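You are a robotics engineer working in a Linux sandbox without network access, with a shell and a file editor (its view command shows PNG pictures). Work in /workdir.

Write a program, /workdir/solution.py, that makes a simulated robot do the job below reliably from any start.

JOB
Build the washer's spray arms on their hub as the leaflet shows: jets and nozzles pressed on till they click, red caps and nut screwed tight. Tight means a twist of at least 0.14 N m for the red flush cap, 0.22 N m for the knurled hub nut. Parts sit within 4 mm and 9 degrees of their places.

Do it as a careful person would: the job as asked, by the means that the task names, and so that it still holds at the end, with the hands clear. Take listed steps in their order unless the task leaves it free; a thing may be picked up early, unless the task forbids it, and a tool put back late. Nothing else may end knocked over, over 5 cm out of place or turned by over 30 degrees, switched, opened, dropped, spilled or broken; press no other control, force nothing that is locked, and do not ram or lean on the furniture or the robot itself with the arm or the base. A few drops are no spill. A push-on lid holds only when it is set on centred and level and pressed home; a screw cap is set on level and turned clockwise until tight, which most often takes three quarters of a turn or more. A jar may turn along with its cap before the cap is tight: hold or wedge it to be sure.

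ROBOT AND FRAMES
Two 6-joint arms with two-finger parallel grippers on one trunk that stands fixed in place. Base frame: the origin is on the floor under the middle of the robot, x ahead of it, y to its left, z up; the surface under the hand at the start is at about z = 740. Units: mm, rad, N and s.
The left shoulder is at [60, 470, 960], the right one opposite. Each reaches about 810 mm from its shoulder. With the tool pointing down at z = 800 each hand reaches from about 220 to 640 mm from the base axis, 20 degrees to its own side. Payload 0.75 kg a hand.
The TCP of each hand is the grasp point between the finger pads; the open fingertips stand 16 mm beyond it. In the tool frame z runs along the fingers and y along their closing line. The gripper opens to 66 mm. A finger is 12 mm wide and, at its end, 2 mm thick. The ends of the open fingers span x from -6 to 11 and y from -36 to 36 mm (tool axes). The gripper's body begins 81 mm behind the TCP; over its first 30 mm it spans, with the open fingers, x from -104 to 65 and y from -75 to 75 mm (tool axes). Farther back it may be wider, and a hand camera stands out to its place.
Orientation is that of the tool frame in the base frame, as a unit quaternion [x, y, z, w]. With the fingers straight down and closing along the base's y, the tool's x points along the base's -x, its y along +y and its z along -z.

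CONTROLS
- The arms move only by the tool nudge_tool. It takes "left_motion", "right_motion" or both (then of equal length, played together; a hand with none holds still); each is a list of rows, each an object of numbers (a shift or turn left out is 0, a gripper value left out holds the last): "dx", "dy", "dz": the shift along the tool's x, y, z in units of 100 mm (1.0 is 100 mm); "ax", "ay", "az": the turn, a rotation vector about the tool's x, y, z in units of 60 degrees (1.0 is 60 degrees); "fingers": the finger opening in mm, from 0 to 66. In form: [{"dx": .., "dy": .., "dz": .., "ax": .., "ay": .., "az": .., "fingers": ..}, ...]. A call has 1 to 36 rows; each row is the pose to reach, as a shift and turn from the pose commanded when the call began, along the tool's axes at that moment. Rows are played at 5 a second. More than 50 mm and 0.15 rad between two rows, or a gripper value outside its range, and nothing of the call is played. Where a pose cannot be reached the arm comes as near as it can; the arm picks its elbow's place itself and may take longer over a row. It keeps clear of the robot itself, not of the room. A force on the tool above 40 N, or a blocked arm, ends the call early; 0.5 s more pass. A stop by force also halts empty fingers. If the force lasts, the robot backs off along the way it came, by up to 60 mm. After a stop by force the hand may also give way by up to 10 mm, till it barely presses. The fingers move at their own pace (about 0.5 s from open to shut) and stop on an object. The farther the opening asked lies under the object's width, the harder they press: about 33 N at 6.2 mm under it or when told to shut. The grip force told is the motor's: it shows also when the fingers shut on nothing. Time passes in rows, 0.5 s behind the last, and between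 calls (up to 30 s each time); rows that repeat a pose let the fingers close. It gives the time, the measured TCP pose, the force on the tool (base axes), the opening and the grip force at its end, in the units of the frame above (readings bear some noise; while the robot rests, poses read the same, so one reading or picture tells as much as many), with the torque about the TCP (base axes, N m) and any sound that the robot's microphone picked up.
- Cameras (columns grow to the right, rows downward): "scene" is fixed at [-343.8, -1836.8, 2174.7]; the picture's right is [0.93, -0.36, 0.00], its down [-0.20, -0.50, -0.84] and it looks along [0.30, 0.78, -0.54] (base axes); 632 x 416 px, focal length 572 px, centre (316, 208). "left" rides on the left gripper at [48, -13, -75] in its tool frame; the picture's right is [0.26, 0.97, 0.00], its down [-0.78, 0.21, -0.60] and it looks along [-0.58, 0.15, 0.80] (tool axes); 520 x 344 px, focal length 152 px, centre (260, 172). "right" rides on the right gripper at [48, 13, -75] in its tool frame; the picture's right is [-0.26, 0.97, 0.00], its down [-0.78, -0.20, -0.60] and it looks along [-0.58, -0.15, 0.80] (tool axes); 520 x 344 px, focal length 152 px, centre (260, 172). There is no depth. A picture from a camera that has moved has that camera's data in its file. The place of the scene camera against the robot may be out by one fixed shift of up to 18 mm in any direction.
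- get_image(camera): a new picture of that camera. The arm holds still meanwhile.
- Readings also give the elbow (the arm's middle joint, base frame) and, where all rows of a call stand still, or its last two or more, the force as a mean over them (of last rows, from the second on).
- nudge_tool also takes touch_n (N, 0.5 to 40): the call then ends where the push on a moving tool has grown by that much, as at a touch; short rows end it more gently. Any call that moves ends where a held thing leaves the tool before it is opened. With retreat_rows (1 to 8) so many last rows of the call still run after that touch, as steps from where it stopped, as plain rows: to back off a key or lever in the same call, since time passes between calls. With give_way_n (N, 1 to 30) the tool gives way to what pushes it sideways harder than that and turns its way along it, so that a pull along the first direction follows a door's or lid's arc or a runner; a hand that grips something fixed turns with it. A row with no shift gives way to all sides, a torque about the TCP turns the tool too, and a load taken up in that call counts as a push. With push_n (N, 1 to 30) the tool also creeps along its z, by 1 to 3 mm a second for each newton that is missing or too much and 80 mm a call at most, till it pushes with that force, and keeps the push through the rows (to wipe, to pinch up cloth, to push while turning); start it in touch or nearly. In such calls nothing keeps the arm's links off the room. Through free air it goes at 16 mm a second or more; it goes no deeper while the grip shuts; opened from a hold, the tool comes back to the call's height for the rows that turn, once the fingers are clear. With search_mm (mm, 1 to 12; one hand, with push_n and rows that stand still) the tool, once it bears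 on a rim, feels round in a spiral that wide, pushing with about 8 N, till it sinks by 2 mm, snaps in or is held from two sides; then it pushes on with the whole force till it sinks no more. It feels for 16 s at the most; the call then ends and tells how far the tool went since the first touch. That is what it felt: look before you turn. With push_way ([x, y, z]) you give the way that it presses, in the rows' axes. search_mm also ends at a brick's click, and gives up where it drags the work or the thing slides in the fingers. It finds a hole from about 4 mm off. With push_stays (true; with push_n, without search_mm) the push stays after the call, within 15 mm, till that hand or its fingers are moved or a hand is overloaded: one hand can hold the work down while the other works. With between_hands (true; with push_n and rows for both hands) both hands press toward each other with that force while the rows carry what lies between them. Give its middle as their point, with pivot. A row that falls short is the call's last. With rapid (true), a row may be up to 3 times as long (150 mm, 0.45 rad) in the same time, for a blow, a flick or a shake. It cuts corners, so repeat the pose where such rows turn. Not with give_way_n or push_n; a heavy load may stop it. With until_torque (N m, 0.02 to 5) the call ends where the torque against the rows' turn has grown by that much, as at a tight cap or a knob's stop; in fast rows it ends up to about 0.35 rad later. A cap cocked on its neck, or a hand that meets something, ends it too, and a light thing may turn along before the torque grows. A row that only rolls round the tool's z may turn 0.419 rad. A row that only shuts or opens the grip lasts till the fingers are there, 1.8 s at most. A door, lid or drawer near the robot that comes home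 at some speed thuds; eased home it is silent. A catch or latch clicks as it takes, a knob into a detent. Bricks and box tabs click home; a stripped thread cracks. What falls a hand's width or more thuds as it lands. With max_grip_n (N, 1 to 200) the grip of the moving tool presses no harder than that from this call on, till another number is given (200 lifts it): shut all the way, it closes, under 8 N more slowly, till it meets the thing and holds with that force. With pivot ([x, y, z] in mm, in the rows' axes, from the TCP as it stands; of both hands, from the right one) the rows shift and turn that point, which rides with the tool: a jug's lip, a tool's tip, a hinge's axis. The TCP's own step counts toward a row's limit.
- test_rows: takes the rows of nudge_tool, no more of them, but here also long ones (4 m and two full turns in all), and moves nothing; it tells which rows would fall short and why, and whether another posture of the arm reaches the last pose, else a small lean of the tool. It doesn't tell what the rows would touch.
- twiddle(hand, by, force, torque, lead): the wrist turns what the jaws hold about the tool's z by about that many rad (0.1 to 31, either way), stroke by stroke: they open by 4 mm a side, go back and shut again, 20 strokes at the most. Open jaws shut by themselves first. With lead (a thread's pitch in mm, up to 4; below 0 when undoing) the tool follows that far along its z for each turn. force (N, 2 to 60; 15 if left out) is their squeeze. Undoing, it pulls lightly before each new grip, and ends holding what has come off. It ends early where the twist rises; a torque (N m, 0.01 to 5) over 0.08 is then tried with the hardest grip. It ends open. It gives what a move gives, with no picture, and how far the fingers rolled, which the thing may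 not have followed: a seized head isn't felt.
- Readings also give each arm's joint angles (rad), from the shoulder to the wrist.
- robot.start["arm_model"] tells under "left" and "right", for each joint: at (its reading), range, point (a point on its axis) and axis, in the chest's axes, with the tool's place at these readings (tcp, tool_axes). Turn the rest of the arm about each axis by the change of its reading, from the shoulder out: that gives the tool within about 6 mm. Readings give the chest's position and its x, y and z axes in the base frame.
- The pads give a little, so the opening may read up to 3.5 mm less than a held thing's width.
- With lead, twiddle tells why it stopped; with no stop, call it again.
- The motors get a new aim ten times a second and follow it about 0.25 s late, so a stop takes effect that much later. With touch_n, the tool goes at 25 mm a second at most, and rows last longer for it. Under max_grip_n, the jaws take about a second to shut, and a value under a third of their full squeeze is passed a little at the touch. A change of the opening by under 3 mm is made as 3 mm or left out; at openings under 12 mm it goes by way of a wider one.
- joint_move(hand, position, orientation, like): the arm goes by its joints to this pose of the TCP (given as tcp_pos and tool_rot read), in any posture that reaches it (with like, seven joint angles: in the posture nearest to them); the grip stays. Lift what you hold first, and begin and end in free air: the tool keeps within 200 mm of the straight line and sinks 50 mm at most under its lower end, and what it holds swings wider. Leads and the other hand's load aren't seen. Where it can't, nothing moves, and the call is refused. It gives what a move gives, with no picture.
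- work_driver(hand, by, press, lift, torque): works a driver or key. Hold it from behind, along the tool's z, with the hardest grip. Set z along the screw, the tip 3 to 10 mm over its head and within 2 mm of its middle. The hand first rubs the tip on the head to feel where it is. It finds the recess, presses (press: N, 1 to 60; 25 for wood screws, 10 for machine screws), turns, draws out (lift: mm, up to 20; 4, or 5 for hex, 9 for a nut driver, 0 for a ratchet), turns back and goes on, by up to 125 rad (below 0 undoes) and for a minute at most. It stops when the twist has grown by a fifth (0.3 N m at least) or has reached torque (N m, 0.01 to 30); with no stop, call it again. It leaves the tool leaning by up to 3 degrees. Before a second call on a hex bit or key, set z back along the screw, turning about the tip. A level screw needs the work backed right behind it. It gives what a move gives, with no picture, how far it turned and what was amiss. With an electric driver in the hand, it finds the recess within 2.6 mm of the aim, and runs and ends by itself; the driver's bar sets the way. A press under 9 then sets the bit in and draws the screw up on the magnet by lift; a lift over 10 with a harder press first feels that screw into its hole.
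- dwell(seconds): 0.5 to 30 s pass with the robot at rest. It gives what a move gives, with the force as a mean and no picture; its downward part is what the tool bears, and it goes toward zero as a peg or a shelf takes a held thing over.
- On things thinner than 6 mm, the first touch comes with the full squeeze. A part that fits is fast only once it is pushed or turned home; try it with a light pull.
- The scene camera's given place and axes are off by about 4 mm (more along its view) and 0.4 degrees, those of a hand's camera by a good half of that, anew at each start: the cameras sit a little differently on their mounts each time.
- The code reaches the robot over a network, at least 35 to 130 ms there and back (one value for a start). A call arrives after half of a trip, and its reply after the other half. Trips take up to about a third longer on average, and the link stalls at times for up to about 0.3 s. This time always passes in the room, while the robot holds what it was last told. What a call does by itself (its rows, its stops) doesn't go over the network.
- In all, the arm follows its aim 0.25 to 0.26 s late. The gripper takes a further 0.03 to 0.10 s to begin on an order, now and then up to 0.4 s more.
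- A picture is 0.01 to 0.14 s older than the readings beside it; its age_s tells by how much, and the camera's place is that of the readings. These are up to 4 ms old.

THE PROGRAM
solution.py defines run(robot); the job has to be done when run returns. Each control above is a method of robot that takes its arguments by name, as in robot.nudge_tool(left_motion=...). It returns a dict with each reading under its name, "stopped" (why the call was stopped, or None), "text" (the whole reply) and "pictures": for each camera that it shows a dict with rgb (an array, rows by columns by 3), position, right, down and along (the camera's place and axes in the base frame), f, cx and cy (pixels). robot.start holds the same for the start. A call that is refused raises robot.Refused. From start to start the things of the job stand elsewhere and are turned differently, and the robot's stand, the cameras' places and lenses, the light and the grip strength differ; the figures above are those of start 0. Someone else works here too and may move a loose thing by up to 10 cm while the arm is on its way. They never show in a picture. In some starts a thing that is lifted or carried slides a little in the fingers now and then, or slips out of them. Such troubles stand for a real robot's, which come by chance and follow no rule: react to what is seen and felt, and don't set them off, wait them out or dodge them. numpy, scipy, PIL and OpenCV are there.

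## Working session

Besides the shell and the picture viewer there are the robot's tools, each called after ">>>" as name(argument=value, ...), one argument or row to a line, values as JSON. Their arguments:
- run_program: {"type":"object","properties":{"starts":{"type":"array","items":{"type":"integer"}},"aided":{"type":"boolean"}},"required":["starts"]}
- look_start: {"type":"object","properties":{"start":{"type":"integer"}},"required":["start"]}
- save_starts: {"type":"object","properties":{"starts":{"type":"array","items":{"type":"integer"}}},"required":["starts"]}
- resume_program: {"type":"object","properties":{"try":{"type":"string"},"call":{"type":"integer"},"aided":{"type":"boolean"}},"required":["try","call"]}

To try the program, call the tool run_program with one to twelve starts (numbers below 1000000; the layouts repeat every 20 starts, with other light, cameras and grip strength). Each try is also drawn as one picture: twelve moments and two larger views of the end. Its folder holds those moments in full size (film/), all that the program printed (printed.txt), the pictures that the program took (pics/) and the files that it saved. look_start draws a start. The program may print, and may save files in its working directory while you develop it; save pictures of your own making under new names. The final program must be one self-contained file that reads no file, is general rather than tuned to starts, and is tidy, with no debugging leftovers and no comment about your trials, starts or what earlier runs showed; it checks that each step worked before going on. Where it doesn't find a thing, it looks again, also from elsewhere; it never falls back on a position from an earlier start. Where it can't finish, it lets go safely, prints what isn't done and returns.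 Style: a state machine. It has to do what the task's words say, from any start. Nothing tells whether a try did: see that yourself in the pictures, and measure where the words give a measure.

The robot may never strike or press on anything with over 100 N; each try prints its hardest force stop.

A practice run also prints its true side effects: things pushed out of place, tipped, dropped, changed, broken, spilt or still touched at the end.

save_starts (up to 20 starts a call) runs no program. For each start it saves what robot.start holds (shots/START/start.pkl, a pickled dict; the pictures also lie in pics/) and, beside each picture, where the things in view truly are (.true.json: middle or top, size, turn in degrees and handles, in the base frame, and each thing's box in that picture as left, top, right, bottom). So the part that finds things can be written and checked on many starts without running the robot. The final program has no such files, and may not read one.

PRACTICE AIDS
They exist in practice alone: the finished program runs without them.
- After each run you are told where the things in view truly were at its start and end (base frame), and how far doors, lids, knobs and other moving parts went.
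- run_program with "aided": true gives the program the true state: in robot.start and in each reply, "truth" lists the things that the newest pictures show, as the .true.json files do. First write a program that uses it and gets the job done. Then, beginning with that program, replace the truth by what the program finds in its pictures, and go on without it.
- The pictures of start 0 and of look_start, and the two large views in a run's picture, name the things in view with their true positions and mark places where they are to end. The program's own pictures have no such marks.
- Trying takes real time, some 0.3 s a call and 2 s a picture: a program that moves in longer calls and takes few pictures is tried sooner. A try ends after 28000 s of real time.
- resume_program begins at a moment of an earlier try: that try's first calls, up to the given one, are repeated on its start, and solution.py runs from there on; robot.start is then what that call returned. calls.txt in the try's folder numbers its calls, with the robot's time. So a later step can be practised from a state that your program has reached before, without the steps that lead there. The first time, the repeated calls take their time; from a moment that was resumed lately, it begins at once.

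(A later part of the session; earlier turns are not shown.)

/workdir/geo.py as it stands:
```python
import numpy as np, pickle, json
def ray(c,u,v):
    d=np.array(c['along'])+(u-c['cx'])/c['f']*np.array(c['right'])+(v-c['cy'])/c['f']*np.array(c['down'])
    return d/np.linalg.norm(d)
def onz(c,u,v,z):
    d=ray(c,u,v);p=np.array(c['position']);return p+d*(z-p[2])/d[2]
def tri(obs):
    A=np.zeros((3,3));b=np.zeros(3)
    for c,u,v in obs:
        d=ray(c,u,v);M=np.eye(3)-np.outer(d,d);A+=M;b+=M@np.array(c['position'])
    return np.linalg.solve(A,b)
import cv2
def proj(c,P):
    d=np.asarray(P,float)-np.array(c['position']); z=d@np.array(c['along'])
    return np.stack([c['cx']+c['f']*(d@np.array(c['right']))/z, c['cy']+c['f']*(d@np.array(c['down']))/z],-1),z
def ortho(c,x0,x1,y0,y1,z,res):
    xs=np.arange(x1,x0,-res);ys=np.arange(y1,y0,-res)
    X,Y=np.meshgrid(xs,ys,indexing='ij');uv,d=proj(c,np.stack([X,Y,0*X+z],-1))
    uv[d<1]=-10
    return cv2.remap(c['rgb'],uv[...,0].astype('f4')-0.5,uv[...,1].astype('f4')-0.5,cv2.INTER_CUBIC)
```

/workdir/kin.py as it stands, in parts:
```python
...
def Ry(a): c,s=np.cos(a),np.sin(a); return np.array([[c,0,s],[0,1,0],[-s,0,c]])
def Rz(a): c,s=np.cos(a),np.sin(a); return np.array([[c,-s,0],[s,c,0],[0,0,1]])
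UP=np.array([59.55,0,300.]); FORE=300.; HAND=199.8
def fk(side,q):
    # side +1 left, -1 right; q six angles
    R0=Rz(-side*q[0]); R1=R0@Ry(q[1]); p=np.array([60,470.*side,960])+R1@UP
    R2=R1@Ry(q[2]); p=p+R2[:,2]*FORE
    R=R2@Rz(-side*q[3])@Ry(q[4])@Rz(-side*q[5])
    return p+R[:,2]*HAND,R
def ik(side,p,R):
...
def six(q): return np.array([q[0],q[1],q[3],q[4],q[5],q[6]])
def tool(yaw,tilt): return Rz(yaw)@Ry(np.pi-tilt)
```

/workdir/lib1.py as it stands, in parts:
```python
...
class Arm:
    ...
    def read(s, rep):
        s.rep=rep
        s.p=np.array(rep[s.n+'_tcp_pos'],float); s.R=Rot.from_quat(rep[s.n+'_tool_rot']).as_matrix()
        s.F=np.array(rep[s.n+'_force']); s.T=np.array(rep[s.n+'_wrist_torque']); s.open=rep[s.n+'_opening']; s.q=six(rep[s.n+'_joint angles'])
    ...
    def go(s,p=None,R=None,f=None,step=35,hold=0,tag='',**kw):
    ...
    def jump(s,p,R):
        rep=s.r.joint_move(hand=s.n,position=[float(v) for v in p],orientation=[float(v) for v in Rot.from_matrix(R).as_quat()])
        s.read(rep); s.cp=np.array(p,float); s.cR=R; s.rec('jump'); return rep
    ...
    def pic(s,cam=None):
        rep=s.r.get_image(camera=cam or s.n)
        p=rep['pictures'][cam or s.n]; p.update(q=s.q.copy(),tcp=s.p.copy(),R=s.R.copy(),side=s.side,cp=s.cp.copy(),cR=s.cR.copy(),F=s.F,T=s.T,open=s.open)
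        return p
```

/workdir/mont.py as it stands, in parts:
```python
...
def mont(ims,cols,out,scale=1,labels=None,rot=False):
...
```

```bash
cd /workdir; python3 -c "
from kin import *;import pickle
L=pickle.load(open('runs/005_start0/log.pkl','rb'))
q0=ik(1,L[0]['cp'],L[0]['cR'])
np.set_printoptions(precision=1,formatter={'float':lambda x:'%5.1f'%x})
for l in L:
    qc=ik(1,l['cp'],l['cR']);qm=ik(1,l['p'],l['R'])
    j=int(l['tag'][1]) if l['tag'][1].isdigit() else 0
    print(l['tag'],'%5.1f'%l['t'],'%4.0f'%((qc-q0)[j]*1e3),np.round((l['q']-q0)*1e3).astype(int),l['F'],np.round(l['T']*100).astype(int))
"
```

```text
jump   4.4    0 [-8  8  0  8 11  0] [  0.4  -0.4   3.0] [ 4 10  8]
dwell   6.0    0 [-6  9  0  6 10 -2] [ -0.4  -0.8   2.6] [ 2 13  6]
dwell   7.5    0 [-6  9  1  6 10 -2] [  0.7  -0.1   1.7] [-2 11  5]
dwell   9.1    0 [-6  9  1  6 10 -2] [ -0.1   0.1   0.5] [-1 13  7]
j0   9.8    4 [-3  9  1  3 10  0] [  1.2  -0.2   2.3] [ 5  9 -4]
j0  10.6    8 [ 3  9  1 -4 10  1] [  0.6   1.0   1.6] [ 2  0 -4]
j0  11.4   12 [6 9 1 1 8 1] [  0.4  -0.2   1.8] [ 4  4 -2]
j0  12.2   16 [10  9  3  1  8  3] [  0.4  -0.5   1.2] [11  5  0]
j0  12.9   24 [18  9  3 -1  8  3] [  0.4  -0.2   1.9] [-13  -5   4]
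j0  13.8   32 [25  9  3  3 10 -2] [  1.0  -1.0   1.4] [7 2 1]
j0  14.6   48 [45 11  3  3 10 -2] [ -0.1   0.3   0.0] [ 4 -2 -4]
j0  15.4   64 [60 11  7 -1 -2  1] [  2.3  -2.0   1.9] [ 2  9 -1]
j0  16.2   60 [60 11  7 -1 -2  1] [  1.1  -0.9   2.1] [7 4 2]
j0  16.9   56 [60 11  7  3 -2 -5] [  1.2  -3.0   2.3] [8 1 1]
j0  17.7   48 [52 11  7 -1 -2 -5] [  1.9  -1.9   1.9] [12  3 -5]
j0  18.5   40 [45 11  7  3  4 -4] [ -1.9   0.3   0.3] [-2 -8 -5]
j0  19.2   32 [38 11  7  4  6 -4] [ -1.7   1.0  -0.5] [-6 -5 -3]
j0  20.0   24 [25 11  7  8  8 -9] [ -1.8   1.0   1.1] [0 2 1]
j0  20.8   16 [24 11  7 -6  8  3] [ -3.6   3.3   0.4] [-6 -9 -1]
j0  21.5    0 [ 4 11  7 -4  4  0] [ -1.3  -1.0   0.4] [10 10  2]
j0  22.3  -16 [-13  11   7   1   6  -4] [ -3.0   0.7  -0.3] [-7 -7  1]
j0  23.1    0 [-6 11  7 -1 -2  0] [  2.2  -1.4   1.7] [ 7  8 -6]
dwell  24.6    0 [-4 11  8 -1 -2  1] [  2.8  -0.6   1.4] [ 7  9 -3]
j1  25.4    4 [-4 15  8 -1  8  0] [ -4.0   2.7   0.3] [-6 -6  3]
j1  26.2    8 [-4 18  7 -1  6 -2] [ -2.0   2.9   1.0] [5 9 6]
j1  26.9   12 [-4 18  8 -1 -1 -2] [  0.0   0.8   1.7] [3 9 7]
j1  27.7   16 [-3 22  8 -8 -1  7] [ -0.7   2.4   1.0] [-6 -2 -5]
j1  28.5   24 [-3 34  8 -3  6  1] [ -2.0   3.1  -0.2] [-8 -4 -5]
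j1  29.3   32 [-3 37  8  3 -1 -4] [ -0.7   0.5   3.0] [9 8 2]
j1  30.2   48 [-3 55  8  1  3 -4] [ -1.4   1.9   0.9] [ 2 12 -2]
j1  31.0   64 [-3 72  8 -3  3  1] [ -2.5   2.3   1.5] [-7 -5  0]
j1  31.8   60 [-3 72  7 -3 11  1] [ -4.9   3.7   0.8] [-6 -9 -3]
j1  32.6   56 [-3 72  7 -8  6  8] [  0.5   0.1   0.3] [ 6  7 -4]
j1  33.3   48 [-3 72  7  3  1 -2] [  1.9  -2.8  -1.7] [7 4 4]
j1  34.1   40 [-3 71  7 -3  1  1] [  5.4  -3.1  -1.3] [ 4 10 -2]
j1  34.9   32 [-3 67  7 -4 11  3] [  1.9  -0.4  -3.2] [-7 -5 -6]
j1  35.6   24 [-3 55  7 -1  6  0] [  4.8  -3.2  -0.9] [ 4  5 -1]
j1  36.4   16 [-3 46  7 -1  1  0] [  4.4  -3.1  -1.6] [ 6  7 -8]
j1  37.2    0 [-3 32  7 -1  3  0] [  3.7  -2.5  -2.3] [ 6 -2 -2]
j1  38.0  -16 [-3 15  7 -1  6  0] [  2.4  -1.6  -2.7] [ -1 -10  -2]
j1  38.7    0 [-3 15  7 -3  4  1] [ -0.8   0.7  -2.3] [-3 -8 -3]
dwell  40.3    0 [-3 15  7 -3  6  1] [ -1.9   1.4   0.9] [-2 -8 -2]
j2  41.0    4 [-3 15  7 -3  6  1] [  0.0  -0.2   1.2] [ 7  6 -1]
j2  41.8    8 [-3 15  7 -3  4  1] [  1.4  -2.0   1.3] [  3 -13  -6]
j2  42.6   12 [-3 15 14 -1  3  1] [  3.6  -3.0   0.7] [12  7 -2]
j2  43.4   16 [-3 15 21 -1 -1  1] [  3.9  -2.0   0.6] [ 5  4 -2]
j2  44.1   24 [-3 15 21 -4 10  3] [  1.3  -1.0   1.5] [-5  2 -2]
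j2  45.1   32 [-3 15 34 -1  1  0] [  2.1  -2.0   1.3] [4 1 0]
j2  45.8   48 [-3 15 48 -1  1 -5] [  4.5  -1.2   1.4] [ 3 11 -6]
j2  46.6   64 [-3 15 59 -1  8 -5] [  3.3  -1.1   1.9] [-7 -1 -1]
j2  47.4   60 [-3 15 61  1  8 -5] [  0.5  -0.8   1.3] [-2 -9 -5]
j2  48.1   56 [-3 15 61  1  8 -5] [  0.1  -0.1   0.5] [ 8  6 -1]
j2  48.9   48 [-3 15 61 -3  8 -4] [ -3.5   3.4  -0.8] [ 0  6 -5]
j2  49.7   40 [-3 15 52  4 11 -5] [ -4.5   3.0  -2.1] [-2 -6  2]
j2  50.5   32 [-3 15 45 -1 10 -4] [ -3.5   3.6  -1.9] [-4  2 -2]
j2  51.2   24 [-3 15 41  1  6 -4] [ -4.5   2.2  -1.4] [ 5  0 -2]
j2  52.0   16 [-1 15 31 -4  8  0] [ -3.6   3.4  -1.9] [-8 -4 -2]
j2  52.8    0 [-1 15 21  1  4  0] [ -3.4   2.8  -1.1] [4 4 1]
j2  53.5  -16 [-1 15  3  1  4  0] [ -3.9   2.3  -1.9] [-2 -8  2]
j2  54.3    0 [-1 15  7  1 -2  0] [  3.6  -4.0   0.7] [9 7 3]
dwell  55.9    0 [-3 15  8  1 -2  0] [  3.8  -2.7   1.1] [6 7 0]
j3  56.6    8 [-3 15  8  4  6  0] [ -0.7   0.7  -0.7] [-5 -7 -1]
j3  57.4   16 [-1 15  8 13  6 -2] [  0.4  -1.1  -1.2] [7 5 2]
j3  58.2   24 [-1 15  8 24  6 -4] [  0.5  -1.1   0.1] [4 5 0]
j3  59.0   32 [-1 15  8 34  6 -7] [  1.1  -0.6  -0.3] [7 6 0]
j3  59.7   48 [-1 15  8 48  3 -2] [  1.8  -2.1  -0.4] [12  5  4]
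j3  60.6   64 [-1 15  8 60  8  3] [ -1.7   0.6  -0.1] [6 2 4]
j3  61.4   96 [-1 15  8 92 10 -2] [ -3.3   2.1   0.2] [  4 -11  -8]
j3  62.1  128 [ -1  15   8 121   1   1] [  1.3  -1.8   0.8] [ 7  0 -1]
j3  63.0  120 [ -1  15   8 118   1   5] [  0.4  -0.3  -0.8] [-8 -3 -3]
j3  63.8  112 [ -1  15   8 109   3   7] [ -0.7   0.1  -0.7] [-11  -3   6]
j3  64.5   96 [-1 15  8 93 10  5] [ -2.6   2.5  -0.5] [-10  -2  -2]
j3  65.3   80 [-1 15  8 83  3  5] [  0.6  -0.4  -0.1] [ 1 11  9]
j3  66.1   64 [-1 15  8 64  6  5] [  0.2   0.6   0.8] [-6 -8  3]
j3  66.8   48 [-1 15  8 45  3  5] [  2.0  -1.3   1.0] [ 1  9 -5]
j3  67.6   32 [-1 15  8 41  3  0] [ -0.1  -0.5   0.0] [-11   0  10]
j3  68.5    0 [-1 15  8 -1  6  3] [ -1.5   0.1  -0.5] [-4 -7  1]
j3  69.3  -32 [ -1  15   7 -27   8  -4] [ -0.6   1.0  -0.5] [-2  4 -4]
j3  70.0    0 [-1 15  7 -3  8  0] [ -2.6   2.4  -0.1] [-2 -7  2]
dwell  71.6    0 [-1 15  7 -3 10  0] [ -3.0   2.1   0.0] [-3 -3  5]
j4  72.3    8 [-1 15  7 -1 15  0] [ -0.8   0.6  -0.5] [ -1 -12  -3]
j4  73.1   16 [-1 15  7  1 15  0] [  3.2  -2.1   0.1] [10  6  4]
j4  74.1   24 [-1 15  7 -1 32  0] [ -0.6   0.7   0.7] [ 7  4 -2]
j4  74.9   32 [-1 15  7  1 34  0] [ -0.6  -0.6  -0.5] [ 2 -5 -2]
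j4  75.6   48 [-1 15  7 -3 50  1] [  0.7   0.1  -0.2] [-5 -4 -4]
j4  76.4   64 [-1 15  7  4 64  0] [  0.9  -1.2   0.8] [-2 -9  3]
j4  77.2   96 [-1 15  7 -1 92  1] [  1.6  -2.1   0.2] [ 2 -6 -3]
j4  78.0  128 [ -1  15   7   1 128   1] [  0.3   0.6   0.0] [-3 -9  5]
j4  78.7  120 [ -1  15   7   1 130   1] [ -1.0   0.4  -0.2] [ 7 10 -3]
j4  79.5  112 [ -1  15   7  -1 123   1] [ -2.0   2.5  -0.7] [-1  3 -4]
j4  80.3   96 [ -1  15   7   1 102   1] [  0.5  -1.1   1.2] [ 6  3 -2]
j4  81.0   80 [-1 15  7 -6 88  7] [ -0.5   0.2   0.0] [ 5  9 -7]
j4  81.8   64 [-1 15  7  1 69  0] [  0.2  -0.6   1.2] [5 5 0]
j4  82.6   48 [-1 15  7 -3 57  0] [  1.2   0.3   0.9] [ 5  7 -4]
j4  83.3   32 [-1 15  7  1 43  0] [ -1.0   0.5   0.5] [9 9 1]
j4  84.1   -0 [-1 15  7 -3  8  3] [  0.3  -0.7   0.8] [ 6  6 -4]
j4  84.9  -32 [ -1  15   7  -4 -16   5] [  0.2   0.8  -0.3] [ 9  7 -3]
j4  85.8   -0 [-1 15  7 -8 -1  8] [  2.5  -0.7   0.9] [-4 -9 -6]
dwell  87.4    0 [-1 15  7 -6  1  8] [  0.8  -0.6   0.5] [ 1 -9 -6]
j5  88.2    8 [-1 15  7 -6  1  8] [  1.1  -1.6  -0.2] [ 1 -9 -2]
j5  89.0   16 [-1 15  7  1  8 10] [ -2.2   1.5  -1.0] [  2 -12  -8]
j5  89.7   24 [-1 15  7  3  8 14] [ -0.6   0.5   0.1] [14  1 -8]
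j5  90.5   32 [-1 15  7  8  6 14] [ -0.4  -0.7   0.1] [ 14   5 -11]
j5  91.2   48 [-1 15  7  1  4 40] [  0.8   0.3   0.8] [14  7 -9]
j5  92.0   64 [-1 15  7 -1  4 59] [ -0.9   1.3   0.6] [ 4 11 -4]
j5  92.8   96 [-1 15  7  3  8 84] [ -1.7   1.1  -0.8] [  2  -5 -11]
j5  93.6  128 [ -1  15   7  -3   3 127] [  0.3  -0.8   0.6] [ 8  8 -1]
j5  94.3  120 [ -1  15   7   4  -1 115] [  1.7  -1.3   0.4] [7 4 3]
j5  95.1  112 [ -1  15   7  -1  10 113] [ -3.7   1.8  -0.4] [-3 -4  3]
j5  95.9   96 [ -1  15   7  -1   1 101] [  2.1  -1.0   0.3] [-7  5 12]
j5  96.6   80 [-1 15  7  1  1 80] [ -0.6  -1.5  -0.1] [ 0 -5  0]
j5  97.4   64 [-1 15  7  3  1 61] [  1.1   0.0  -0.2] [-4 -5  2]
j5  98.2   48 [-1 15  7 -1  1 57] [  1.0   0.3   0.2] [-11  -2   6]
j5  98.9   32 [-1 15  7  1  1 33] [  0.0  -1.5  -0.5] [-6 -7  2]
j5  99.7   -0 [-1 15  7  1  4  7] [ -1.0   0.3  -1.1] [-7 -6  7]
j5 100.5  -32 [ -1  15   7   6  10 -37] [ -2.9   1.9  -1.1] [-5 -8  6]
j5 101.2   -0 [-1 15  7 -1 10 -4] [ -3.0   2.4  -0.2] [-1  2 -3]
dwell 102.8    0 [-1 15  7 -1 10 -4] [ -1.0   1.1   0.2] [ 2  3 -4]
```

```bash
cd /workdir; cat > e3.py <<'E'
def run(robot):
    L=Arm(robot,'left'); R=Arm(robot,'right')
    rng=np.random.default_rng(1); pics=[]
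    for A,B in ((L,R),(R,L)):
        B.go([250,B.side*480,1080],tool(0,0))
        A.jump([350,A.side*300,1000],tool(0,0))
        n=0
        while n<24:
            p=np.array([rng.uniform(330,620),A.side*rng.uniform(-60,400),rng.uniform(830,980)])
            if np.hypot(p[0]-470,p[1])<270: p[2]=rng.uniform(910,980)
            az=np.arctan2(p[1]-470*A.side,p[0]-60)
            Rt=tool(az+rng.uniform(-1.0,1.0),rng.uniform(0,0.65))
            q=ik(A.side,p,Rt)
            if q is None or q[2]<0.45 or q[4]<0.35 or q[4]>2.1: continue
            w=p-Rt[:,2]*200
            try:
                A.jump(A.cp*[1,1,0]+[0,0,max(A.cp[2],960)],A.cR) if A.cp[2]<950 else None
                A.jump([p[0],p[1],max(p[2],960)],Rt)
                A.go(p,Rt,hold=2)
            except Exception as e:
                print(repr(e)[:200]); continue
            rep=robot.get_image(camera=A.n); pic=rep['pictures'][A.n]
            pic.update(q=A.q.copy(),tcp=A.p.copy(),R=A.R.copy(),side=A.side,cp=A.cp.copy(),cR=A.cR.copy(),F=A.F,T=A.T,open=A.open,truth=rep.get('truth'))
            pics.append(pic); n+=1
        A.jump([A.cp[0],A.cp[1],max(A.cp[2],960)],A.cR); A.jump([300,A.side*400,1050],tool(0,0))
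    print(pics[0]['truth'])
    pickle.dump(pics,open('pics.pkl','wb'))
E
cat kin.py lib1.py e3.py > solution.py
```

```text
(no output)
```

>>> run_program(
  starts=[0,9,15],
  aided=true,
)

```text
start 0: the program ran to its end; ended at 185 s after 182 calls; force stops 0; side effects: none; picture: runs/006_start0/film.png
truly, at the start (base frame, mm): grey wash arm middle [501.0, 338.0, 756.0], turned 1.0 degrees; black rinse arm middle [430.0, -178.0, 752.0], turned 0.0 degrees; green spacer middle [437.0, -243.0, 753.0], turned -52.0 degrees; white thrust ring middle [555.0, 261.0, 744.0], turned 20.0 degrees; white thrust ring middle [629.0, 213.0, 744.0], turned 131.0 degrees; blue jet middle [385.0, 593.0, 749.0], turned 18.0 degrees; blue jet middle [502.0, 415.0, 749.0], turned 17.0 degrees; blue jet middle [695.0, 466.0, 749.0], turned -66.0 degrees; blue jet middle [390.0, 462.0, 749.0], turned -26.0 degrees; red flush cap middle [331.0, 469.0, 748.0], turned -65.0 degrees; red flush cap middle [604.0, 432.0, 748.0], turned -29.0 degrees; yellow nozzle middle [425.0, -129.0, 748.0], turned 18.0 degrees; yellow nozzle middle [321.0, -24.0, 748.0], turned 177.0 degrees; yellow nozzle middle [548.0, -225.0, 748.0], turned -10.0 degrees; yellow nozzle middle [323.0, 143.0, 748.0], turned 46.0 degrees; yellow nozzle middle [372.0, 148.0, 748.0], turned -154.0 degrees
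truly, at the end (base frame, mm): grey wash arm middle [501.0, 338.0, 756.0], turned 1.0 degrees; black rinse arm middle [430.0, -178.0, 752.0], turned 0.0 degrees; green spacer middle [437.0, -243.0, 753.0], turned -52.0 degrees; white thrust ring middle [555.0, 261.0, 744.0], turned 20.0 degrees; white thrust ring middle [629.0, 213.0, 744.0], turned 131.0 degrees; blue jet middle [502.0, 415.0, 749.0], turned 17.0 degrees; blue jet middle [695.0, 466.0, 749.0], turned -66.0 degrees; red flush cap middle [604.0, 432.0, 748.0], turned -29.0 degrees; yellow nozzle middle [425.0, -129.0, 748.0], turned 18.0 degrees; yellow nozzle middle [321.0, -24.0, 748.0], turned 177.0 degrees; yellow nozzle middle [548.0, -225.0, 748.0], turned -10.0 degrees; yellow nozzle middle [372.0, 148.0, 748.0], turned -154.0 degrees; yellow nozzle middle [504.0, -333.0, 748.0], turned -88.0 degrees; knurled hub nut middle [412.0, -69.0, 748.0], turned 130.0 degrees; red clip middle [400.0, -515.0, 752.0], turned -90.0 degrees; blue stacking post middle [470.0, -520.0, 775.0], turned -90.0 degrees
[{'name': 'grey wash arm', 'centre': [501.0, 338.0, 756.0], 'size': [344.0, 52.0, 33.0], 'yaw': 1.0, 'tilt': 0, 'foot_top_z': [740.0, 773.0]}, {'name': 'black rinse arm', 'centre': [430.0, -178.0, 752.0], 'size': [292.0, 42.0, 24.0], 'yaw': 0.0, 'tilt': 0, 'foot_top_z': [740.0, 764.0]}, {'name': 'green spacer', 'centre': [437.0, -243.0, 753.0], 'size': [34.0, 34.0, 26.0], 'yaw': -52.0, 'tilt': 0, 'foot_top_z': [740.0, 766.0]}, {'name': 'white thrust ring', 'centre': [555.0, 261.0, 744.0], 'size': [40.0, 40.0, 9.0], 'yaw': 20.0, 'tilt': 0, 'foot_top_z': [740.0, 749.0]}, {'name': 'white thrust ring', 'centre': [629.0, 213.0, 744.0], 'size': [40.0, 40.0, 9.0], 'yaw': 131.0, 'tilt': 0, 'foot_top_z': [740.0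, 749.0]}, {'name': 'blue jet', 'centre': [385.0, 593.0, 749.0], 'size': [19.0, 19.0, 18.0], 'yaw': 18.0, 'tilt': 0, 'foot_top_z': [740.0, 758.0]}, {'name': 'blue jet', 'centre': [502.0, 415.0, 749.0], 'size': [19.0, 19.0, 18.0], 'yaw': 17.0, 'tilt': 0, 'foot_top_z': [740.0, 758.0]}, {'name': 'blue jet', 'centre': [695.0, 466.0, 749.0], 'size': [19.0, 19.0, 18.0], 'yaw': -66.0, 'tilt': 0, 'foot_top_z': [740.0, 758.0]}, {'name': 'blue jet', 'centre': [390.0, 462.0, 749.0], 'size': [19.0, 19.0, 18.0], 'yaw': -26.0, 'tilt': 0, 'foot_top_z': [740.0, 758.0]}, {'name': 'red flush cap', 'centre': [331.0, 469.0, 748.0], 'size': [28.0, 28.0, 16.0], 'yaw': -65.0, 'tilt': 0, 'foot_top_z': [740.0, 756.0]}, {'name': 'red flush cap', 'centre': [604.0, 432.0, 748.0], 'size': [28.0, 28.0, 16.0], 'yaw': -29.0, 'tilt': 0, 'foot_top_z': [740.0, 756.0]}, {'name': 'yellow nozzle', 'centre': [425.0, -129.0, 748.0], 'size': [16.0, 16.0, 17.0], 'yaw': 18.0, 'tilt': 0, 'foot_top_z': [740.0, 757.0]}, {'name': 'yellow nozzle', 'centre': [321.0, -24.0, 748.0], 'size': [16.0, 16.0, 17.0], 'yaw': 177.0, 'tilt': 0, 'foot_top_z': [740.0, 757.0]}, {'name': 'yellow nozzle', 'centre': [323.0, 143.0, 748.0], 'size': [16.0, 16.0, 17.0], 'yaw': 46.0, 'tilt': 0, 'foot_top_z': [740.0, 757.0]}, {'name': 'yellow nozzle', 'centre': [372.0, 148.0, 748.0], 'size': [16.0, 16.0, 17.0], 'yaw': -154.0, 'tilt': 0, 'foot_top_z': [740.0, 757.0]}, {'name': 'knurled hub nut', 'centre': [412.0, -69.0, 748.0], 'size': [36.0, 36.0, 17.0], 'yaw': 130.0, 'tilt': 0, 'foot_top_z': [740.0, 757.0]}]

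start 9: the program ran to its end; ended at 190 s after 182 calls; force stops 0; side effects: none; picture: runs/006_start9/film.png
truly, at the start (base frame, mm): grey wash arm middle [470.0, 245.0, 756.0], turned 0.0 degrees; black rinse arm middle [479.0, -257.0, 752.0], turned 2.0 degrees; green spacer middle [537.0, -165.0, 753.0], turned -24.0 degrees; white thrust ring middle [401.0, 338.0, 744.0], turned -37.0 degrees; white thrust ring middle [532.0, 134.0, 744.0], turned 17.0 degrees; blue jet middle [368.0, 44.0, 749.0], turned -35.0 degrees; blue jet middle [581.0, -63.0, 749.0], turned -140.0 degrees; blue jet middle [585.0, -21.0, 749.0], turned -4.0 degrees; red flush cap middle [534.0, 336.0, 748.0], turned 95.0 degrees; red flush cap middle [612.0, 55.0, 748.0], turned 150.0 degrees; yellow nozzle middle [453.0, -122.0, 748.0], turned 122.0 degrees; yellow nozzle middle [339.0, -110.0, 748.0], turned -177.0 degrees; yellow nozzle middle [301.0, -47.0, 748.0], turned 55.0 degrees; yellow nozzle middle [476.0, 91.0, 748.0], turned -37.0 degrees; yellow nozzle middle [534.0, -328.0, 748.0], turned 93.0 degrees; knurled hub nut middle [326.0, -385.0, 748.0], turned 31.0 degrees
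truly, at the end (base frame, mm): grey wash arm middle [470.0, 245.0, 756.0], turned 0.0 degrees; black rinse arm middle [479.0, -257.0, 752.0], turned 2.0 degrees; green spacer middle [537.0, -165.0, 753.0], turned -24.0 degrees; white thrust ring middle [401.0, 338.0, 744.0], turned -37.0 degrees; white thrust ring middle [532.0, 134.0, 744.0], turned 17.0 degrees; blue jet middle [368.0, 44.0, 749.0], turned -35.0 degrees; blue jet middle [585.0, -21.0, 749.0], turned -4.0 degrees; blue jet middle [600.0, 306.0, 749.0], turned -48.0 degrees; red flush cap middle [534.0, 336.0, 748.0], turned 95.0 degrees; red flush cap middle [612.0, 55.0, 748.0], turned 150.0 degrees; yellow nozzle middle [453.0, -122.0, 748.0], turned 122.0 degrees; yellow nozzle middle [339.0, -110.0, 748.0], turned -177.0 degrees; yellow nozzle middle [301.0, -47.0, 748.0], turned 55.0 degrees; yellow nozzle middle [476.0, 91.0, 748.0], turned -37.0 degrees; yellow nozzle middle [534.0, -328.0, 748.0], turned 93.0 degrees; knurled hub nut middle [326.0, -385.0, 748.0], turned 31.0 degrees
[{'name': 'grey wash arm', 'centre': [470.0, 245.0, 756.0], 'size': [344.0, 52.0, 33.0], 'yaw': 0.0, 'tilt': 0, 'foot_top_z': [740.0, 773.0]}, {'name': 'black rinse arm', 'centre': [479.0, -257.0, 752.0], 'size': [292.0, 42.0, 24.0], 'yaw': 2.0, 'tilt': 0, 'foot_top_z': [740.0, 764.0]}, {'name': 'green spacer', 'centre': [537.0, -165.0, 753.0], 'size': [34.0, 34.0, 26.0], 'yaw': -24.0, 'tilt': 0, 'foot_top_z': [740.0, 766.0]}, {'name': 'white thrust ring', 'centre': [401.0, 338.0, 744.0], 'size': [40.0, 40.0, 9.0], 'yaw': -37.0, 'tilt': 0, 'foot_top_z': [740.0, 749.0]}, {'name': 'blue jet', 'centre': [368.0, 44.0, 749.0], 'size': [19.0, 19.0, 18.0], 'yaw': -35.0, 'tilt': 0, 'foot_top_z': [740.0, 758.0]}, {'name':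 'blue jet', 'centre': [581.0, -63.0, 749.0], 'size': [19.0, 19.0, 18.0], 'yaw': -140.0, 'tilt': 0, 'foot_top_z': [740.0, 758.0]}, {'name': 'blue jet', 'centre': [585.0, -21.0, 749.0], 'size': [19.0, 19.0, 18.0], 'yaw': -4.0, 'tilt': 0, 'foot_top_z': [740.0, 758.0]}, {'name': 'blue jet', 'centre': [600.0, 306.0, 749.0], 'size': [19.0, 19.0, 18.0], 'yaw': -48.0, 'tilt': 0, 'foot_top_z': [740.0, 758.0]}, {'name': 'red flush cap', 'centre': [534.0, 336.0, 748.0], 'size': [28.0, 28.0, 16.0], 'yaw': 95.0, 'tilt': 0, 'foot_top_z': [740.0, 756.0]}, {'name': 'yellow nozzle', 'centre': [453.0, -122.0, 748.0], 'size': [16.0, 16.0, 17.0], 'yaw': 122.0, 'tilt': 0, 'foot_top_z': [740.0, 757.0]}, {'name': 'yellow nozzle', 'centre': [339.0, -110.0, 748.0], 'size': [16.0, 16.0, 17.0], 'yaw': -177.0, 'tilt': 0, 'foot_top_z': [740.0, 757.0]}, {'name': 'yellow nozzle', 'centre': [301.0, -47.0, 748.0], 'size': [16.0, 16.0, 17.0], 'yaw': 55.0, 'tilt': 0, 'foot_top_z': [740.0, 757.0]}, {'name': 'yellow nozzle', 'centre': [534.0, -328.0, 748.0], 'size': [16.0, 16.0, 17.0], 'yaw': 93.0, 'tilt': 0, 'foot_top_z': [740.0, 757.0]}, {'name': 'knurled hub nut', 'centre': [326.0, -385.0, 748.0], 'size': [36.0, 36.0, 17.0], 'yaw': 31.0, 'tilt': 0, 'foot_top_z': [740.0, 757.0]}, {'name': 'red clip', 'centre': [400.0, -615.0, 752.0], 'size': [36.0, 15.0, 24.0], 'yaw': -90.0, 'tilt': 0, 'foot_top_z': [740.0, 764.0]}, {'name': 'blue stacking post', 'centre': [470.0, -620.0, 775.0], 'size': [20.0, 20.0, 70.0], 'yaw': -90.0, 'tilt': 0, 'foot_top_z': [740.0, 810.0]}]

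start 15: the program ran to its end; ended at 200 s after 182 calls; force stops 0; side effects: none; picture: runs/006_start15/film.png
truly, at the start (base frame, mm): grey wash arm middle [520.0, 245.0, 756.0], turned 0.0 degrees; black rinse arm middle [360.0, -339.0, 752.0], turned -84.0 degrees; green spacer middle [507.0, -337.0, 753.0], turned 144.0 degrees; white thrust ring middle [433.0, 63.0, 744.0], turned -113.0 degrees; white thrust ring middle [432.0, 336.0, 744.0], turned 114.0 degrees; blue jet middle [693.0, 438.0, 749.0], turned 81.0 degrees; blue jet middle [515.0, 184.0, 749.0], turned -25.0 degrees; blue jet middle [531.0, 331.0, 749.0], turned -62.0 degrees; blue jet middle [363.0, 156.0, 749.0], turned -142.0 degrees; red flush cap middle [472.0, 440.0, 748.0], turned 81.0 degrees; red flush cap middle [536.0, 100.0, 748.0], turned 150.0 degrees; yellow nozzle middle [388.0, -154.0, 748.0], turned 83.0 degrees; yellow nozzle middle [400.0, -41.0, 748.0], turned 13.0 degrees; yellow nozzle middle [623.0, -79.0, 748.0], turned 134.0 degrees; yellow nozzle middle [515.0, -228.0, 748.0], turned 124.0 degrees; yellow nozzle middle [515.0, -178.0, 748.0], turned -23.0 degrees
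truly, at the end (base frame, mm): grey wash arm middle [520.0, 245.0, 756.0], turned 0.0 degrees; black rinse arm middle [360.0, -339.0, 752.0], turned -84.0 degrees; green spacer middle [507.0, -337.0, 753.0], turned 144.0 degrees; white thrust ring middle [433.0, 63.0, 744.0], turned -113.0 degrees; white thrust ring middle [432.0, 336.0, 744.0], turned 114.0 degrees; blue jet middle [693.0, 438.0, 749.0], turned 81.0 degrees; blue jet middle [515.0, 184.0, 749.0], turned -25.0 degrees; blue jet middle [531.0, 331.0, 749.0], turned -62.0 degrees; blue jet middle [363.0, 156.0, 749.0], turned -142.0 degrees; red flush cap middle [472.0, 440.0, 748.0], turned 81.0 degrees; red flush cap middle [536.0, 100.0, 748.0], turned 150.0 degrees; yellow nozzle middle [388.0, -154.0, 748.0], turned 83.0 degrees; yellow nozzle middle [400.0, -41.0, 748.0], turned 13.0 degrees; yellow nozzle middle [623.0, -79.0, 748.0], turned 134.0 degrees; yellow nozzle middle [515.0, -228.0, 748.0], turned 124.0 degrees; yellow nozzle middle [515.0, -178.0, 748.0], turned -23.0 degrees
[{'name': 'grey wash arm', 'centre': [520.0, 245.0, 756.0], 'size': [344.0, 52.0, 33.0], 'yaw': 0.0, 'tilt': 0, 'foot_top_z': [740.0, 773.0]}, {'name': 'black rinse arm', 'centre': [360.0, -339.0, 752.0], 'size': [292.0, 42.0, 24.0], 'yaw': -84.0, 'tilt': 0, 'foot_top_z': [740.0, 764.0]}, {'name': 'green spacer', 'centre': [507.0, -337.0, 753.0], 'size': [34.0, 34.0, 26.0], 'yaw': 144.0, 'tilt': 0, 'foot_top_z': [740.0, 766.0]}, {'name': 'white thrust ring', 'centre': [433.0, 63.0, 744.0], 'size': [40.0, 40.0, 9.0], 'yaw': -113.0, 'tilt': 0, 'foot_top_z': [740.0, 749.0]}, {'name': 'white thrust ring', 'centre': [432.0, 336.0, 744.0], 'size': [40.0, 40.0, 9.0], 'yaw': 114.0, 'tilt': 0, 'foot_top_z': [740.0, 749.0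]}, {'name': 'blue jet', 'centre': [693.0, 438.0, 749.0], 'size': [19.0, 19.0, 18.0], 'yaw': 81.0, 'tilt': 0, 'foot_top_z': [740.0, 758.0]}, {'name': 'blue jet', 'centre': [515.0, 184.0, 749.0], 'size': [19.0, 19.0, 18.0], 'yaw': -25.0, 'tilt': 0, 'foot_top_z': [740.0, 758.0]}, {'name': 'blue jet', 'centre': [531.0, 331.0, 749.0], 'size': [19.0, 19.0, 18.0], 'yaw': -62.0, 'tilt': 0, 'foot_top_z': [740.0, 758.0]}, {'name': 'blue jet', 'centre': [363.0, 156.0, 749.0], 'size': [19.0, 19.0, 18.0], 'yaw': -142.0, 'tilt': 0, 'foot_top_z': [740.0, 758.0]}, {'name': 'red flush cap', 'centre': [472.0, 440.0, 748.0], 'size': [28.0, 28.0, 16.0], 'yaw': 81.0, 'tilt': 0, 'foot_top_z': [740.0, 756.0]}, {'name': 'yellow nozzle', 'centre': [388.0, -154.0, 748.0], 'size': [16.0, 16.0, 17.0], 'yaw': 83.0, 'tilt': 0, 'foot_top_z': [740.0, 757.0]}, {'name': 'yellow nozzle', 'centre': [400.0, -41.0, 748.0], 'size': [16.0, 16.0, 17.0], 'yaw': 13.0, 'tilt': 0, 'foot_top_z': [740.0, 757.0]}, {'name': 'yellow nozzle', 'centre': [623.0, -79.0, 748.0], 'size': [16.0, 16.0, 17.0], 'yaw': 134.0, 'tilt': 0, 'foot_top_z': [740.0, 757.0]}, {'name': 'yellow nozzle', 'centre': [515.0, -228.0, 748.0], 'size': [16.0, 16.0, 17.0], 'yaw': 124.0, 'tilt': 0, 'foot_top_z': [740.0, 757.0]}, {'name': 'yellow nozzle', 'centre': [515.0, -178.0, 748.0], 'size': [16.0, 16.0, 17.0], 'yaw': -23.0, 'tilt': 0, 'foot_top_z': [740.0, 757.0]}, {'name': 'yellow nozzle', 'centre': [513.0, -139.0, 748.0], 'size': [16.0, 16.0, 17.0], 'yaw': 120.0, 'tilt': 0, 'foot_top_z': [740.0, 757.0]}]
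```

```bash
cd /workdir; ls runs
```

```text
002_start1
003_start0
004_start0
005_start0
006_start0
006_start15
006_start9
```

```bash
cd /workdir; cat > cal1.py <<'E'
from kin import *; import pickle, cv2, sys
from scipy.optimize import least_squares
from geo import proj
def blobs(rgb):
    f=rgb.astype('f4'); r,g,b=f[...,0],f[...,1],f[...,2]; s=r+g+b+30
    out={}
    for n,m in (('blue jet',(b-r)/s>0.12),('red flush cap',(r-g)/s>0.25),('yellow nozzle',((g-b)/s>0.17)&((r-g)/s<0.2)&(r>g)),('green spacer',(g-r)/s>0.1)):
        if n=='green spacer': m&=(g>b*1.2)
        if n=='blue jet': m&=(b>g*1.2)
        k,lab,st,c=cv2.connectedComponentsWithStats(m.astype('u1'))
        out[n]=[(c[i]+0.5,st[i,4]) for i in range(1,k) if st[i,4]>12]
    return out
def load(path):
    P=pickle.load(open(path,'rb'))
    for p in P:
        B=blobs(p['rgb']); obs=[]
        for t in p['truth']:
            if t['name'] in B and 'box' in t and t['name']!='green spacer':
                b=t['box']; c=np.array([b[0]+b[2],b[1]+b[3]])/2; A=(b[2]-b[0])*(b[3]-b[1])
                if b[0]<2 or b[1]<2 or b[2]>517 or b[3]>341: continue
                for u,a in B[t['name']]:
                    if np.linalg.norm(u-c)<2 and a>0.45*A: obs.append((np.array(t['centre'],float),u))
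        p['obs']=obs
        p['C']=np.array([p['right'],p['down'],p['along']]).T
    return P
if __name__=='__main__':
  for s in (0,9,15):
    P=load(f'runs/006_start{s}/pics.pkl')
    print(s,[len(p['obs']) for p in P], 'box' in str(P[3]['truth']))
E
python3 cal1.py; ls runs/006_start0/pics | head
```

```text
0 [0, 0, 0, 0, 0, 0, 0, 0, 0, 0, 0, 0, 0, 0, 0, 0, 0, 0, 0, 0, 0, 0, 0, 0, 0, 0, 0, 0, 0, 0, 0, 0, 0, 0, 0, 0, 0, 0, 0, 0, 0, 0, 0, 0, 0, 0, 0, 0] False
9 [0, 0, 0, 0, 0, 0, 0, 0, 0, 0, 0, 0, 0, 0, 0, 0, 0, 0, 0, 0, 0, 0, 0, 0, 0, 0, 0, 0, 0, 0, 0, 0, 0, 0, 0, 0, 0, 0, 0, 0, 0, 0, 0, 0, 0, 0, 0, 0] False
15 [0, 0, 0, 0, 0, 0, 0, 0, 0, 0, 0, 0, 0, 0, 0, 0, 0, 0, 0, 0, 0, 0, 0, 0, 0, 0, 0, 0, 0, 0, 0, 0, 0, 0, 0, 0, 0, 0, 0, 0, 0, 0, 0, 0, 0, 0, 0, 0] False
000_left.json
000_left.png
000_right.json
000_right.png
000_scene.json
000_scene.png
006_left.json
006_left.png
011_left.json
011_left.png
```

```bash
cd /workdir; python3 - <<'E'
s=open('cal1.py').read()
a=s.index('def load'); s=s[:a]+'''
def prj(pos,C,P,f=152.4):
    d=(P-pos)@C; return d[...,:2]/d[...,2:]*f+[260,172]
def load(path):
    P=pickle.load(open(path,'rb'))
    T={(t['name'],tuple(t['centre'])):t for p in P for t in p['truth'] if t['name'] in('blue jet','red flush cap','yellow nozzle')}
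    for p in P:
        B=blobs(p['rgb']); C=np.array([p['right'],p['down'],p['along']]).T; U,_,V=np.linalg.svd(C); C=U@V; p['C']=C; pos=p['position']
        cand=[]
        for (n,c),t in T.items():
            X=np.array(c,float); d=(X-pos)@C
            if d[2]<40: continue
            u=prj(pos,C,X); A=t['size'][0]*t['size'][2]*(152.4/d[2])**2*np.linalg.norm(d)/d[2]
            for b,a in B[n]:
                if np.linalg.norm(b-u)<35 and 0.7*A<a<2.2*A and 8<b[0]<512 and 8<b[1]<336: cand.append((X,b))
        p['obs']=[]
        if len(cand)<4: continue
        X=np.array([c[0] for c in cand]);Y=np.array([c[1] for c in cand])
        def res(x): return (prj(pos+x[:3],Rot.from_rotvec(x[3:]).as_matrix()@C,X)-Y)
        best=None
        for i in range(len(cand)):
            x=np.zeros(6)
            x=least_squares(lambda x:np.r_[res(x)[i],x[:3]/10,x[3:]/0.05],x).x
            for sc in (4,1.5):
                x=least_squares(lambda x:np.r_[res(x).ravel()/sc,x[:3]/30,x[3:]/0.15],x,loss='cauchy').x
            e=np.linalg.norm(res(x),axis=1); sc=np.exp(-e**2/2).sum()
            if best is None or sc>best[0]: best=(sc,x,e)
        ok=best[2]<1.5
        if ok.sum()>=4: p['obs']=list(zip(X[ok],Y[ok])); p['x']=best[1]
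    return P
if __name__=='__main__':
  for s in (0,9,15):
    P=load(f'runs/006_start{s}/pics.pkl')
    pickle.dump(P,open(f'v/cal{s}.pkl','wb'))
    print(s,[len(p['obs']) for p in P])
    if s==0:
      for p in P:
        if len(p['obs'])>4:
            x=p['x']; dR=Rot.from_rotvec(x[3:]).as_matrix()
            tcp=p['position']+x[:3]+dR@(p['tcp']-p['position'])
            print(p['side'],p['q'],'dcam',x[:3],'dtcp',tcp-p['tcp'],'rot tool',np.degrees(p['R'].T@x[3:]))
'''
open('cal1.py','w').write(s)
E
python3 cal1.py
```

```text
0 [6, 0, 0, 5, 5, 0, 0, 0, 0, 0, 5, 5, 0, 0, 5, 0, 0, 0, 5, 5, 0, 5, 4, 6, 0, 0, 0, 0, 0, 4, 0, 0, 0, 0, 5, 0, 0, 0, 0, 0, 0, 0, 0, 0, 4, 0, 0, 0]
1 [ 0.29  0.36  1.83 -0.22  0.86  1.11] dcam [ 2.34 -1.35  1.16] dtcp [ 1.34 -0.58  1.13] rot tool [ 0.89 -0.25 -2.85]
1 [ 0.87  0.32  1.6  -0.1   1.07  0.58] dcam [ 3.15 -4.04  6.1 ] dtcp [ 2.42 -3.42  5.34] rot tool [ 1.67  0.27 -3.  ]
1 [ 0.28  0.07  1.85 -0.22  0.96  0.63] dcam [ 2.34 -2.2   2.78] dtcp [ 1.81 -1.18  2.73] rot tool [ 1.02 -0.29 -2.9 ]
1 [ 0.38  0.46  1.33  0.06  1.26 -0.47] dcam [ 0.29 -3.69  3.23] dtcp [ 1.93 -3.2   4.13] rot tool [ 0.66 -1.18 -2.81]
1 [ 0.25  0.33  1.49  0.24  1.15 -0.87] dcam [-2.36 -3.07  3.34] dtcp [ 0.42 -2.43  4.97] rot tool [-0.16 -1.56 -2.86]
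1 [ 0.45  0.23  2.08 -0.09  0.76  0.75] dcam [ 2.8  -0.21  2.23] dtcp [2.31 0.27 2.03] rot tool [ 1.54 -0.21 -3.09]
1 [ 0.39  0.08  1.93  0.21  0.98 -0.93] dcam [ 2.08 -7.23  5.45] dtcp [ 3.93 -5.91  5.32] rot tool [ 0.37 -0.13 -3.19]
1 [ 0.66  0.17  1.81 -0.44  0.89  1.06] dcam [ 2.44 -1.16  4.85] dtcp [ 1.42 -0.49  3.59] rot tool [ 1.4   0.51 -3.19]
1 [ 0.93  0.37  1.47 -0.38  0.95  0.83] dcam [ 1.89 -3.17  7.05] dtcp [ 1.28 -2.37  5.83] rot tool [ 1.62  0.42 -3.24]
1 [ 0.85  0.89  0.61 -0.11  1.52  0.6 ] dcam [ 3.43 -2.95  5.9 ] dtcp [ 2.64 -2.83  5.16] rot tool [ 1.78  0.24 -2.68]
-1 [ 0.48  0.32  1.67  0.19  0.84 -0.5 ] dcam [-2.99 -2.63  5.23] dtcp [-1.86 -1.5   7.49] rot tool [ 0.05 -1.77  0.07]
9 [0, 4, 0, 5, 0, 0, 5, 0, 5, 0, 0, 0, 0, 0, 0, 0, 0, 4, 0, 4, 0, 6, 0, 6, 6, 5, 9, 7, 0, 7, 5, 6, 0, 6, 7, 0, 8, 0, 7, 5, 7, 0, 10, 6, 6, 0, 4, 7]
15 [0, 0, 0, 8, 0, 0, 4, 0, 6, 4, 0, 4, 0, 0, 0, 0, 0, 6, 0, 6, 4, 7, 4, 7, 0, 0, 5, 0, 0, 0, 0, 5, 0, 5, 4, 0, 6, 0, 0, 0, 0, 0, 4, 0, 7, 0, 0, 0]
```

```bash
cd /workdir; cat > cal2.py <<'E'
from cal1 import *
def frames(side,q):
    R0=Rz(-side*q[0]); R1=R0@Ry(q[1]); s=np.array([60,470.*side,960]); e=s+R1@UP
    R2=R1@Ry(q[2]); w=e+R2[:,2]*FORE
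    R3=R2@Rz(-side*q[3]); R=R3@Ry(q[4])@Rz(-side*q[5]); p=w+R[:,2]*HAND
    ax=np.array([[0,0,-side],R0[:,1],R0[:,1],-side*R2[:,2],R3[:,1],-side*R[:,2]]); pt=np.array([s,s,e,w,w,w])
    return p,R,ax,pt
def grav(side,q):
    p,R,ax,pt=frames(side,q); g=np.array([0,0,-9.81])
    ms=[(1,0.8,(pt[1]+pt[2])/2),(2,0.8,(pt[2]+pt[3])/2),(5,1.0,pt[3]+R[:,2]*80)]
    return np.array([sum(ax[j]@np.cross((c-pt[j])/1000,m*g) for k,m,c in ms if k>=j) for j in range(6)])
def campose(p,x):
    side=p['side']; q=p['q']; p0,R0=fk(side,q)
    t=grav(side,q)
    dq=x[:6]+x[6:12]*t+x[18:24]*np.tanh(t/0.1)
    p1,R1=fk(side,q+dq)
    cp=R0.T@(p['position']-p0)+x[12:15]; cC=Rot.from_rotvec(x[15:18]).as_matrix()@R0.T@p['C']
    return p1+R1@cp,R1@cC
if __name__=='__main__':
 for s in (0,9,15):
  PP=pickle.load(open(f'v/cal{s}.pkl','rb'))
  T={(t['name'],tuple(t['centre'])):t for p in PP for t in p['truth'] if t['name'] in('blue jet','red flush cap','yellow nozzle')}
  for side in (1,-1):
    P=[p for p in PP if p['side']==side]
    sig=np.r_[[0.05]*6,[1e-6,.005,.005,.03,.03,1e-6],[2]*3,[.004]*3,[1e-6]*6]
    x=np.zeros(24)
    def res(x): return np.concatenate([(prj(*campose(p,x),np.array([o[0] for o in p['obs']]))-np.array([o[1] for o in p['obs']])).ravel() for p in P if p['obs']]+[x/sig*0.5])
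    for it in range(3):
        x=least_squares(res,x,x_scale=sig,loss='soft_l1').x
        for p in P:
            B=blobs(p['rgb']); pos,C=campose(p,x); p['obs']=[]
            for (n,c),t in T.items():
                X=np.array(c,float); d=(X-pos)@C
                if d[2]<40: continue
                u=prj(pos,C,X); A=t['size'][0]*t['size'][2]*(152.4/d[2])**2*np.linalg.norm(d)/d[2]
                for b,a in B[n]:
                    if np.linalg.norm(b-u)<5 and 0.7*A<a<2.2*A and 8<b[0]<512 and 8<b[1]<336: p['obs'].append((X,b))
    r=res(x)[:-24]
    print(s,side,len(r)//2,'rms',r.std().round(2),'med',np.median(abs(r)).round(2),'off',np.degrees(x[:6]),'comp',x[7:11]*1e3,'mount',x[12:15],np.degrees(x[15:18]))
    for p in P: p['cal']=x
  pickle.dump(PP,open(f'v/cal{s}b.pkl','wb'))
E
time python3 cal2.py
```

```text
0 1 73 rms 0.57 med 0.34 off [-0.13 -0.79  0.44  0.92 -0.89  2.43] comp [ 0.57 -0.14 -1.55  0.11] mount [-3.5   1.27 -1.78] [ 0.42  0.44 -0.03]
0 -1 59 rms 0.5 med 0.35 off [-0.13 -1.74  1.52  1.61 -2.04 -1.13] comp [ 1.36 -2.14  0.25  4.58] mount [ 4.26  0.28 -3.39] [ 0.13  0.49 -0.  ]
9 1 69 rms 1.01 med 0.5 off [-0.24  2.59 -1.58 -1.23  2.08  0.88] comp [ -2.48   0.52 -18.86 -11.45] mount [-1.32 -2.01 -3.74] [-0.47  0.39  0.04]
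9 -1 130 rms 0.33 med 0.21 off [ 0.38 -0.33  0.33 -0.78 -0.16  1.96] comp [ 0.31 -0.67 -4.34 -1.35] mount [-3.38  0.14  0.17] [0.09 0.1  0.  ]
15 1 97 rms 0.64 med 0.31 off [ 1.5   0.29  0.06 -4.08  0.02  0.38] comp [-0.05 -1.57 -6.28 -1.63] mount [ 1.52 -1.08  2.44] [-0.38  0.35 -0.01]
15 -1 54 rms 0.64 med 0.31 off [ 0.48 -1.43  1.24 -0.14 -2.6   0.28] comp [ 1.38 -1.07 -3.17 -3.74] mount [ 0.32  1.5  -0.35] [ 0.36  0.22 -0.01]
real	0m21.547s
user	0m20.132s
sys	0m1.062s
```

```bash
cd /workdir; cat > orth.py <<'E'
from cal2 import *; from mont import mont
def getcal(s,side): return [p['cal'] for p in pickle.load(open(f'v/cal{s}b.pkl','rb')) if p['side']==side][0]
def prep(p):
    C=np.array([p['right'],p['down'],p['along']]).T; U,_,V=np.linalg.svd(C); p['C']=U@V
    if len(p['q'])==7: p['q']=six(p['q'])
def orth(rgb,pos,C,o,ex,ey,nx,ny,res,grid=10):
    a=np.arange(-nx,nx+1e-6,res); b=np.arange(ny,-ny-1e-6,-res); A,B=np.meshgrid(a,b)
    X=np.array(o)+A[...,None]*np.array(ex)+B[...,None]*np.array(ey); uv=prj(pos,C,X)-0.5
    im=cv2.remap(rgb,uv[...,0].astype('f4'),uv[...,1].astype('f4'),cv2.INTER_CUBIC)
    if grid:
        for g in np.arange(-400,401,grid):
            for h in np.arange(-400,401,grid):
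                if abs(g)<=nx and abs(h)<=ny: cv2.circle(im,(int(round((g+nx)/res)),int(round((ny-h)/res))),1,(255,0,0) if g%50==0 and h%50==0 else (0,255,255),-1)
    return im
if __name__=='__main__':
    P=pickle.load(open('runs/004_start0/pics.pkl','rb')); cal={1:getcal(0,1),-1:getcal(0,-1)}
    for k,p in P.items():
        p['side']=1 if k[0]=='a' else -1; prep(p); p['pose']=campose(p,cal[p['side']])
    a=np.radians(1); ims=[]
    for k in ('a5','a6','a8'): ims.append(orth(P[k]['rgb'],*P[k]['pose'],[496,345,764],[np.cos(a),np.sin(a),0],[-np.sin(a),np.cos(a),0],180,32,0.2))
    for k in ('r0','r1','r2'): ims.append(orth(P[k]['rgb'],*P[k]['pose'],[430,-178,756],[1,0,0],[0,1,0],180,28,0.2))
    mont(ims,1,'v/a.png')
E
python3 orth.py
```

```text
(no output)
```

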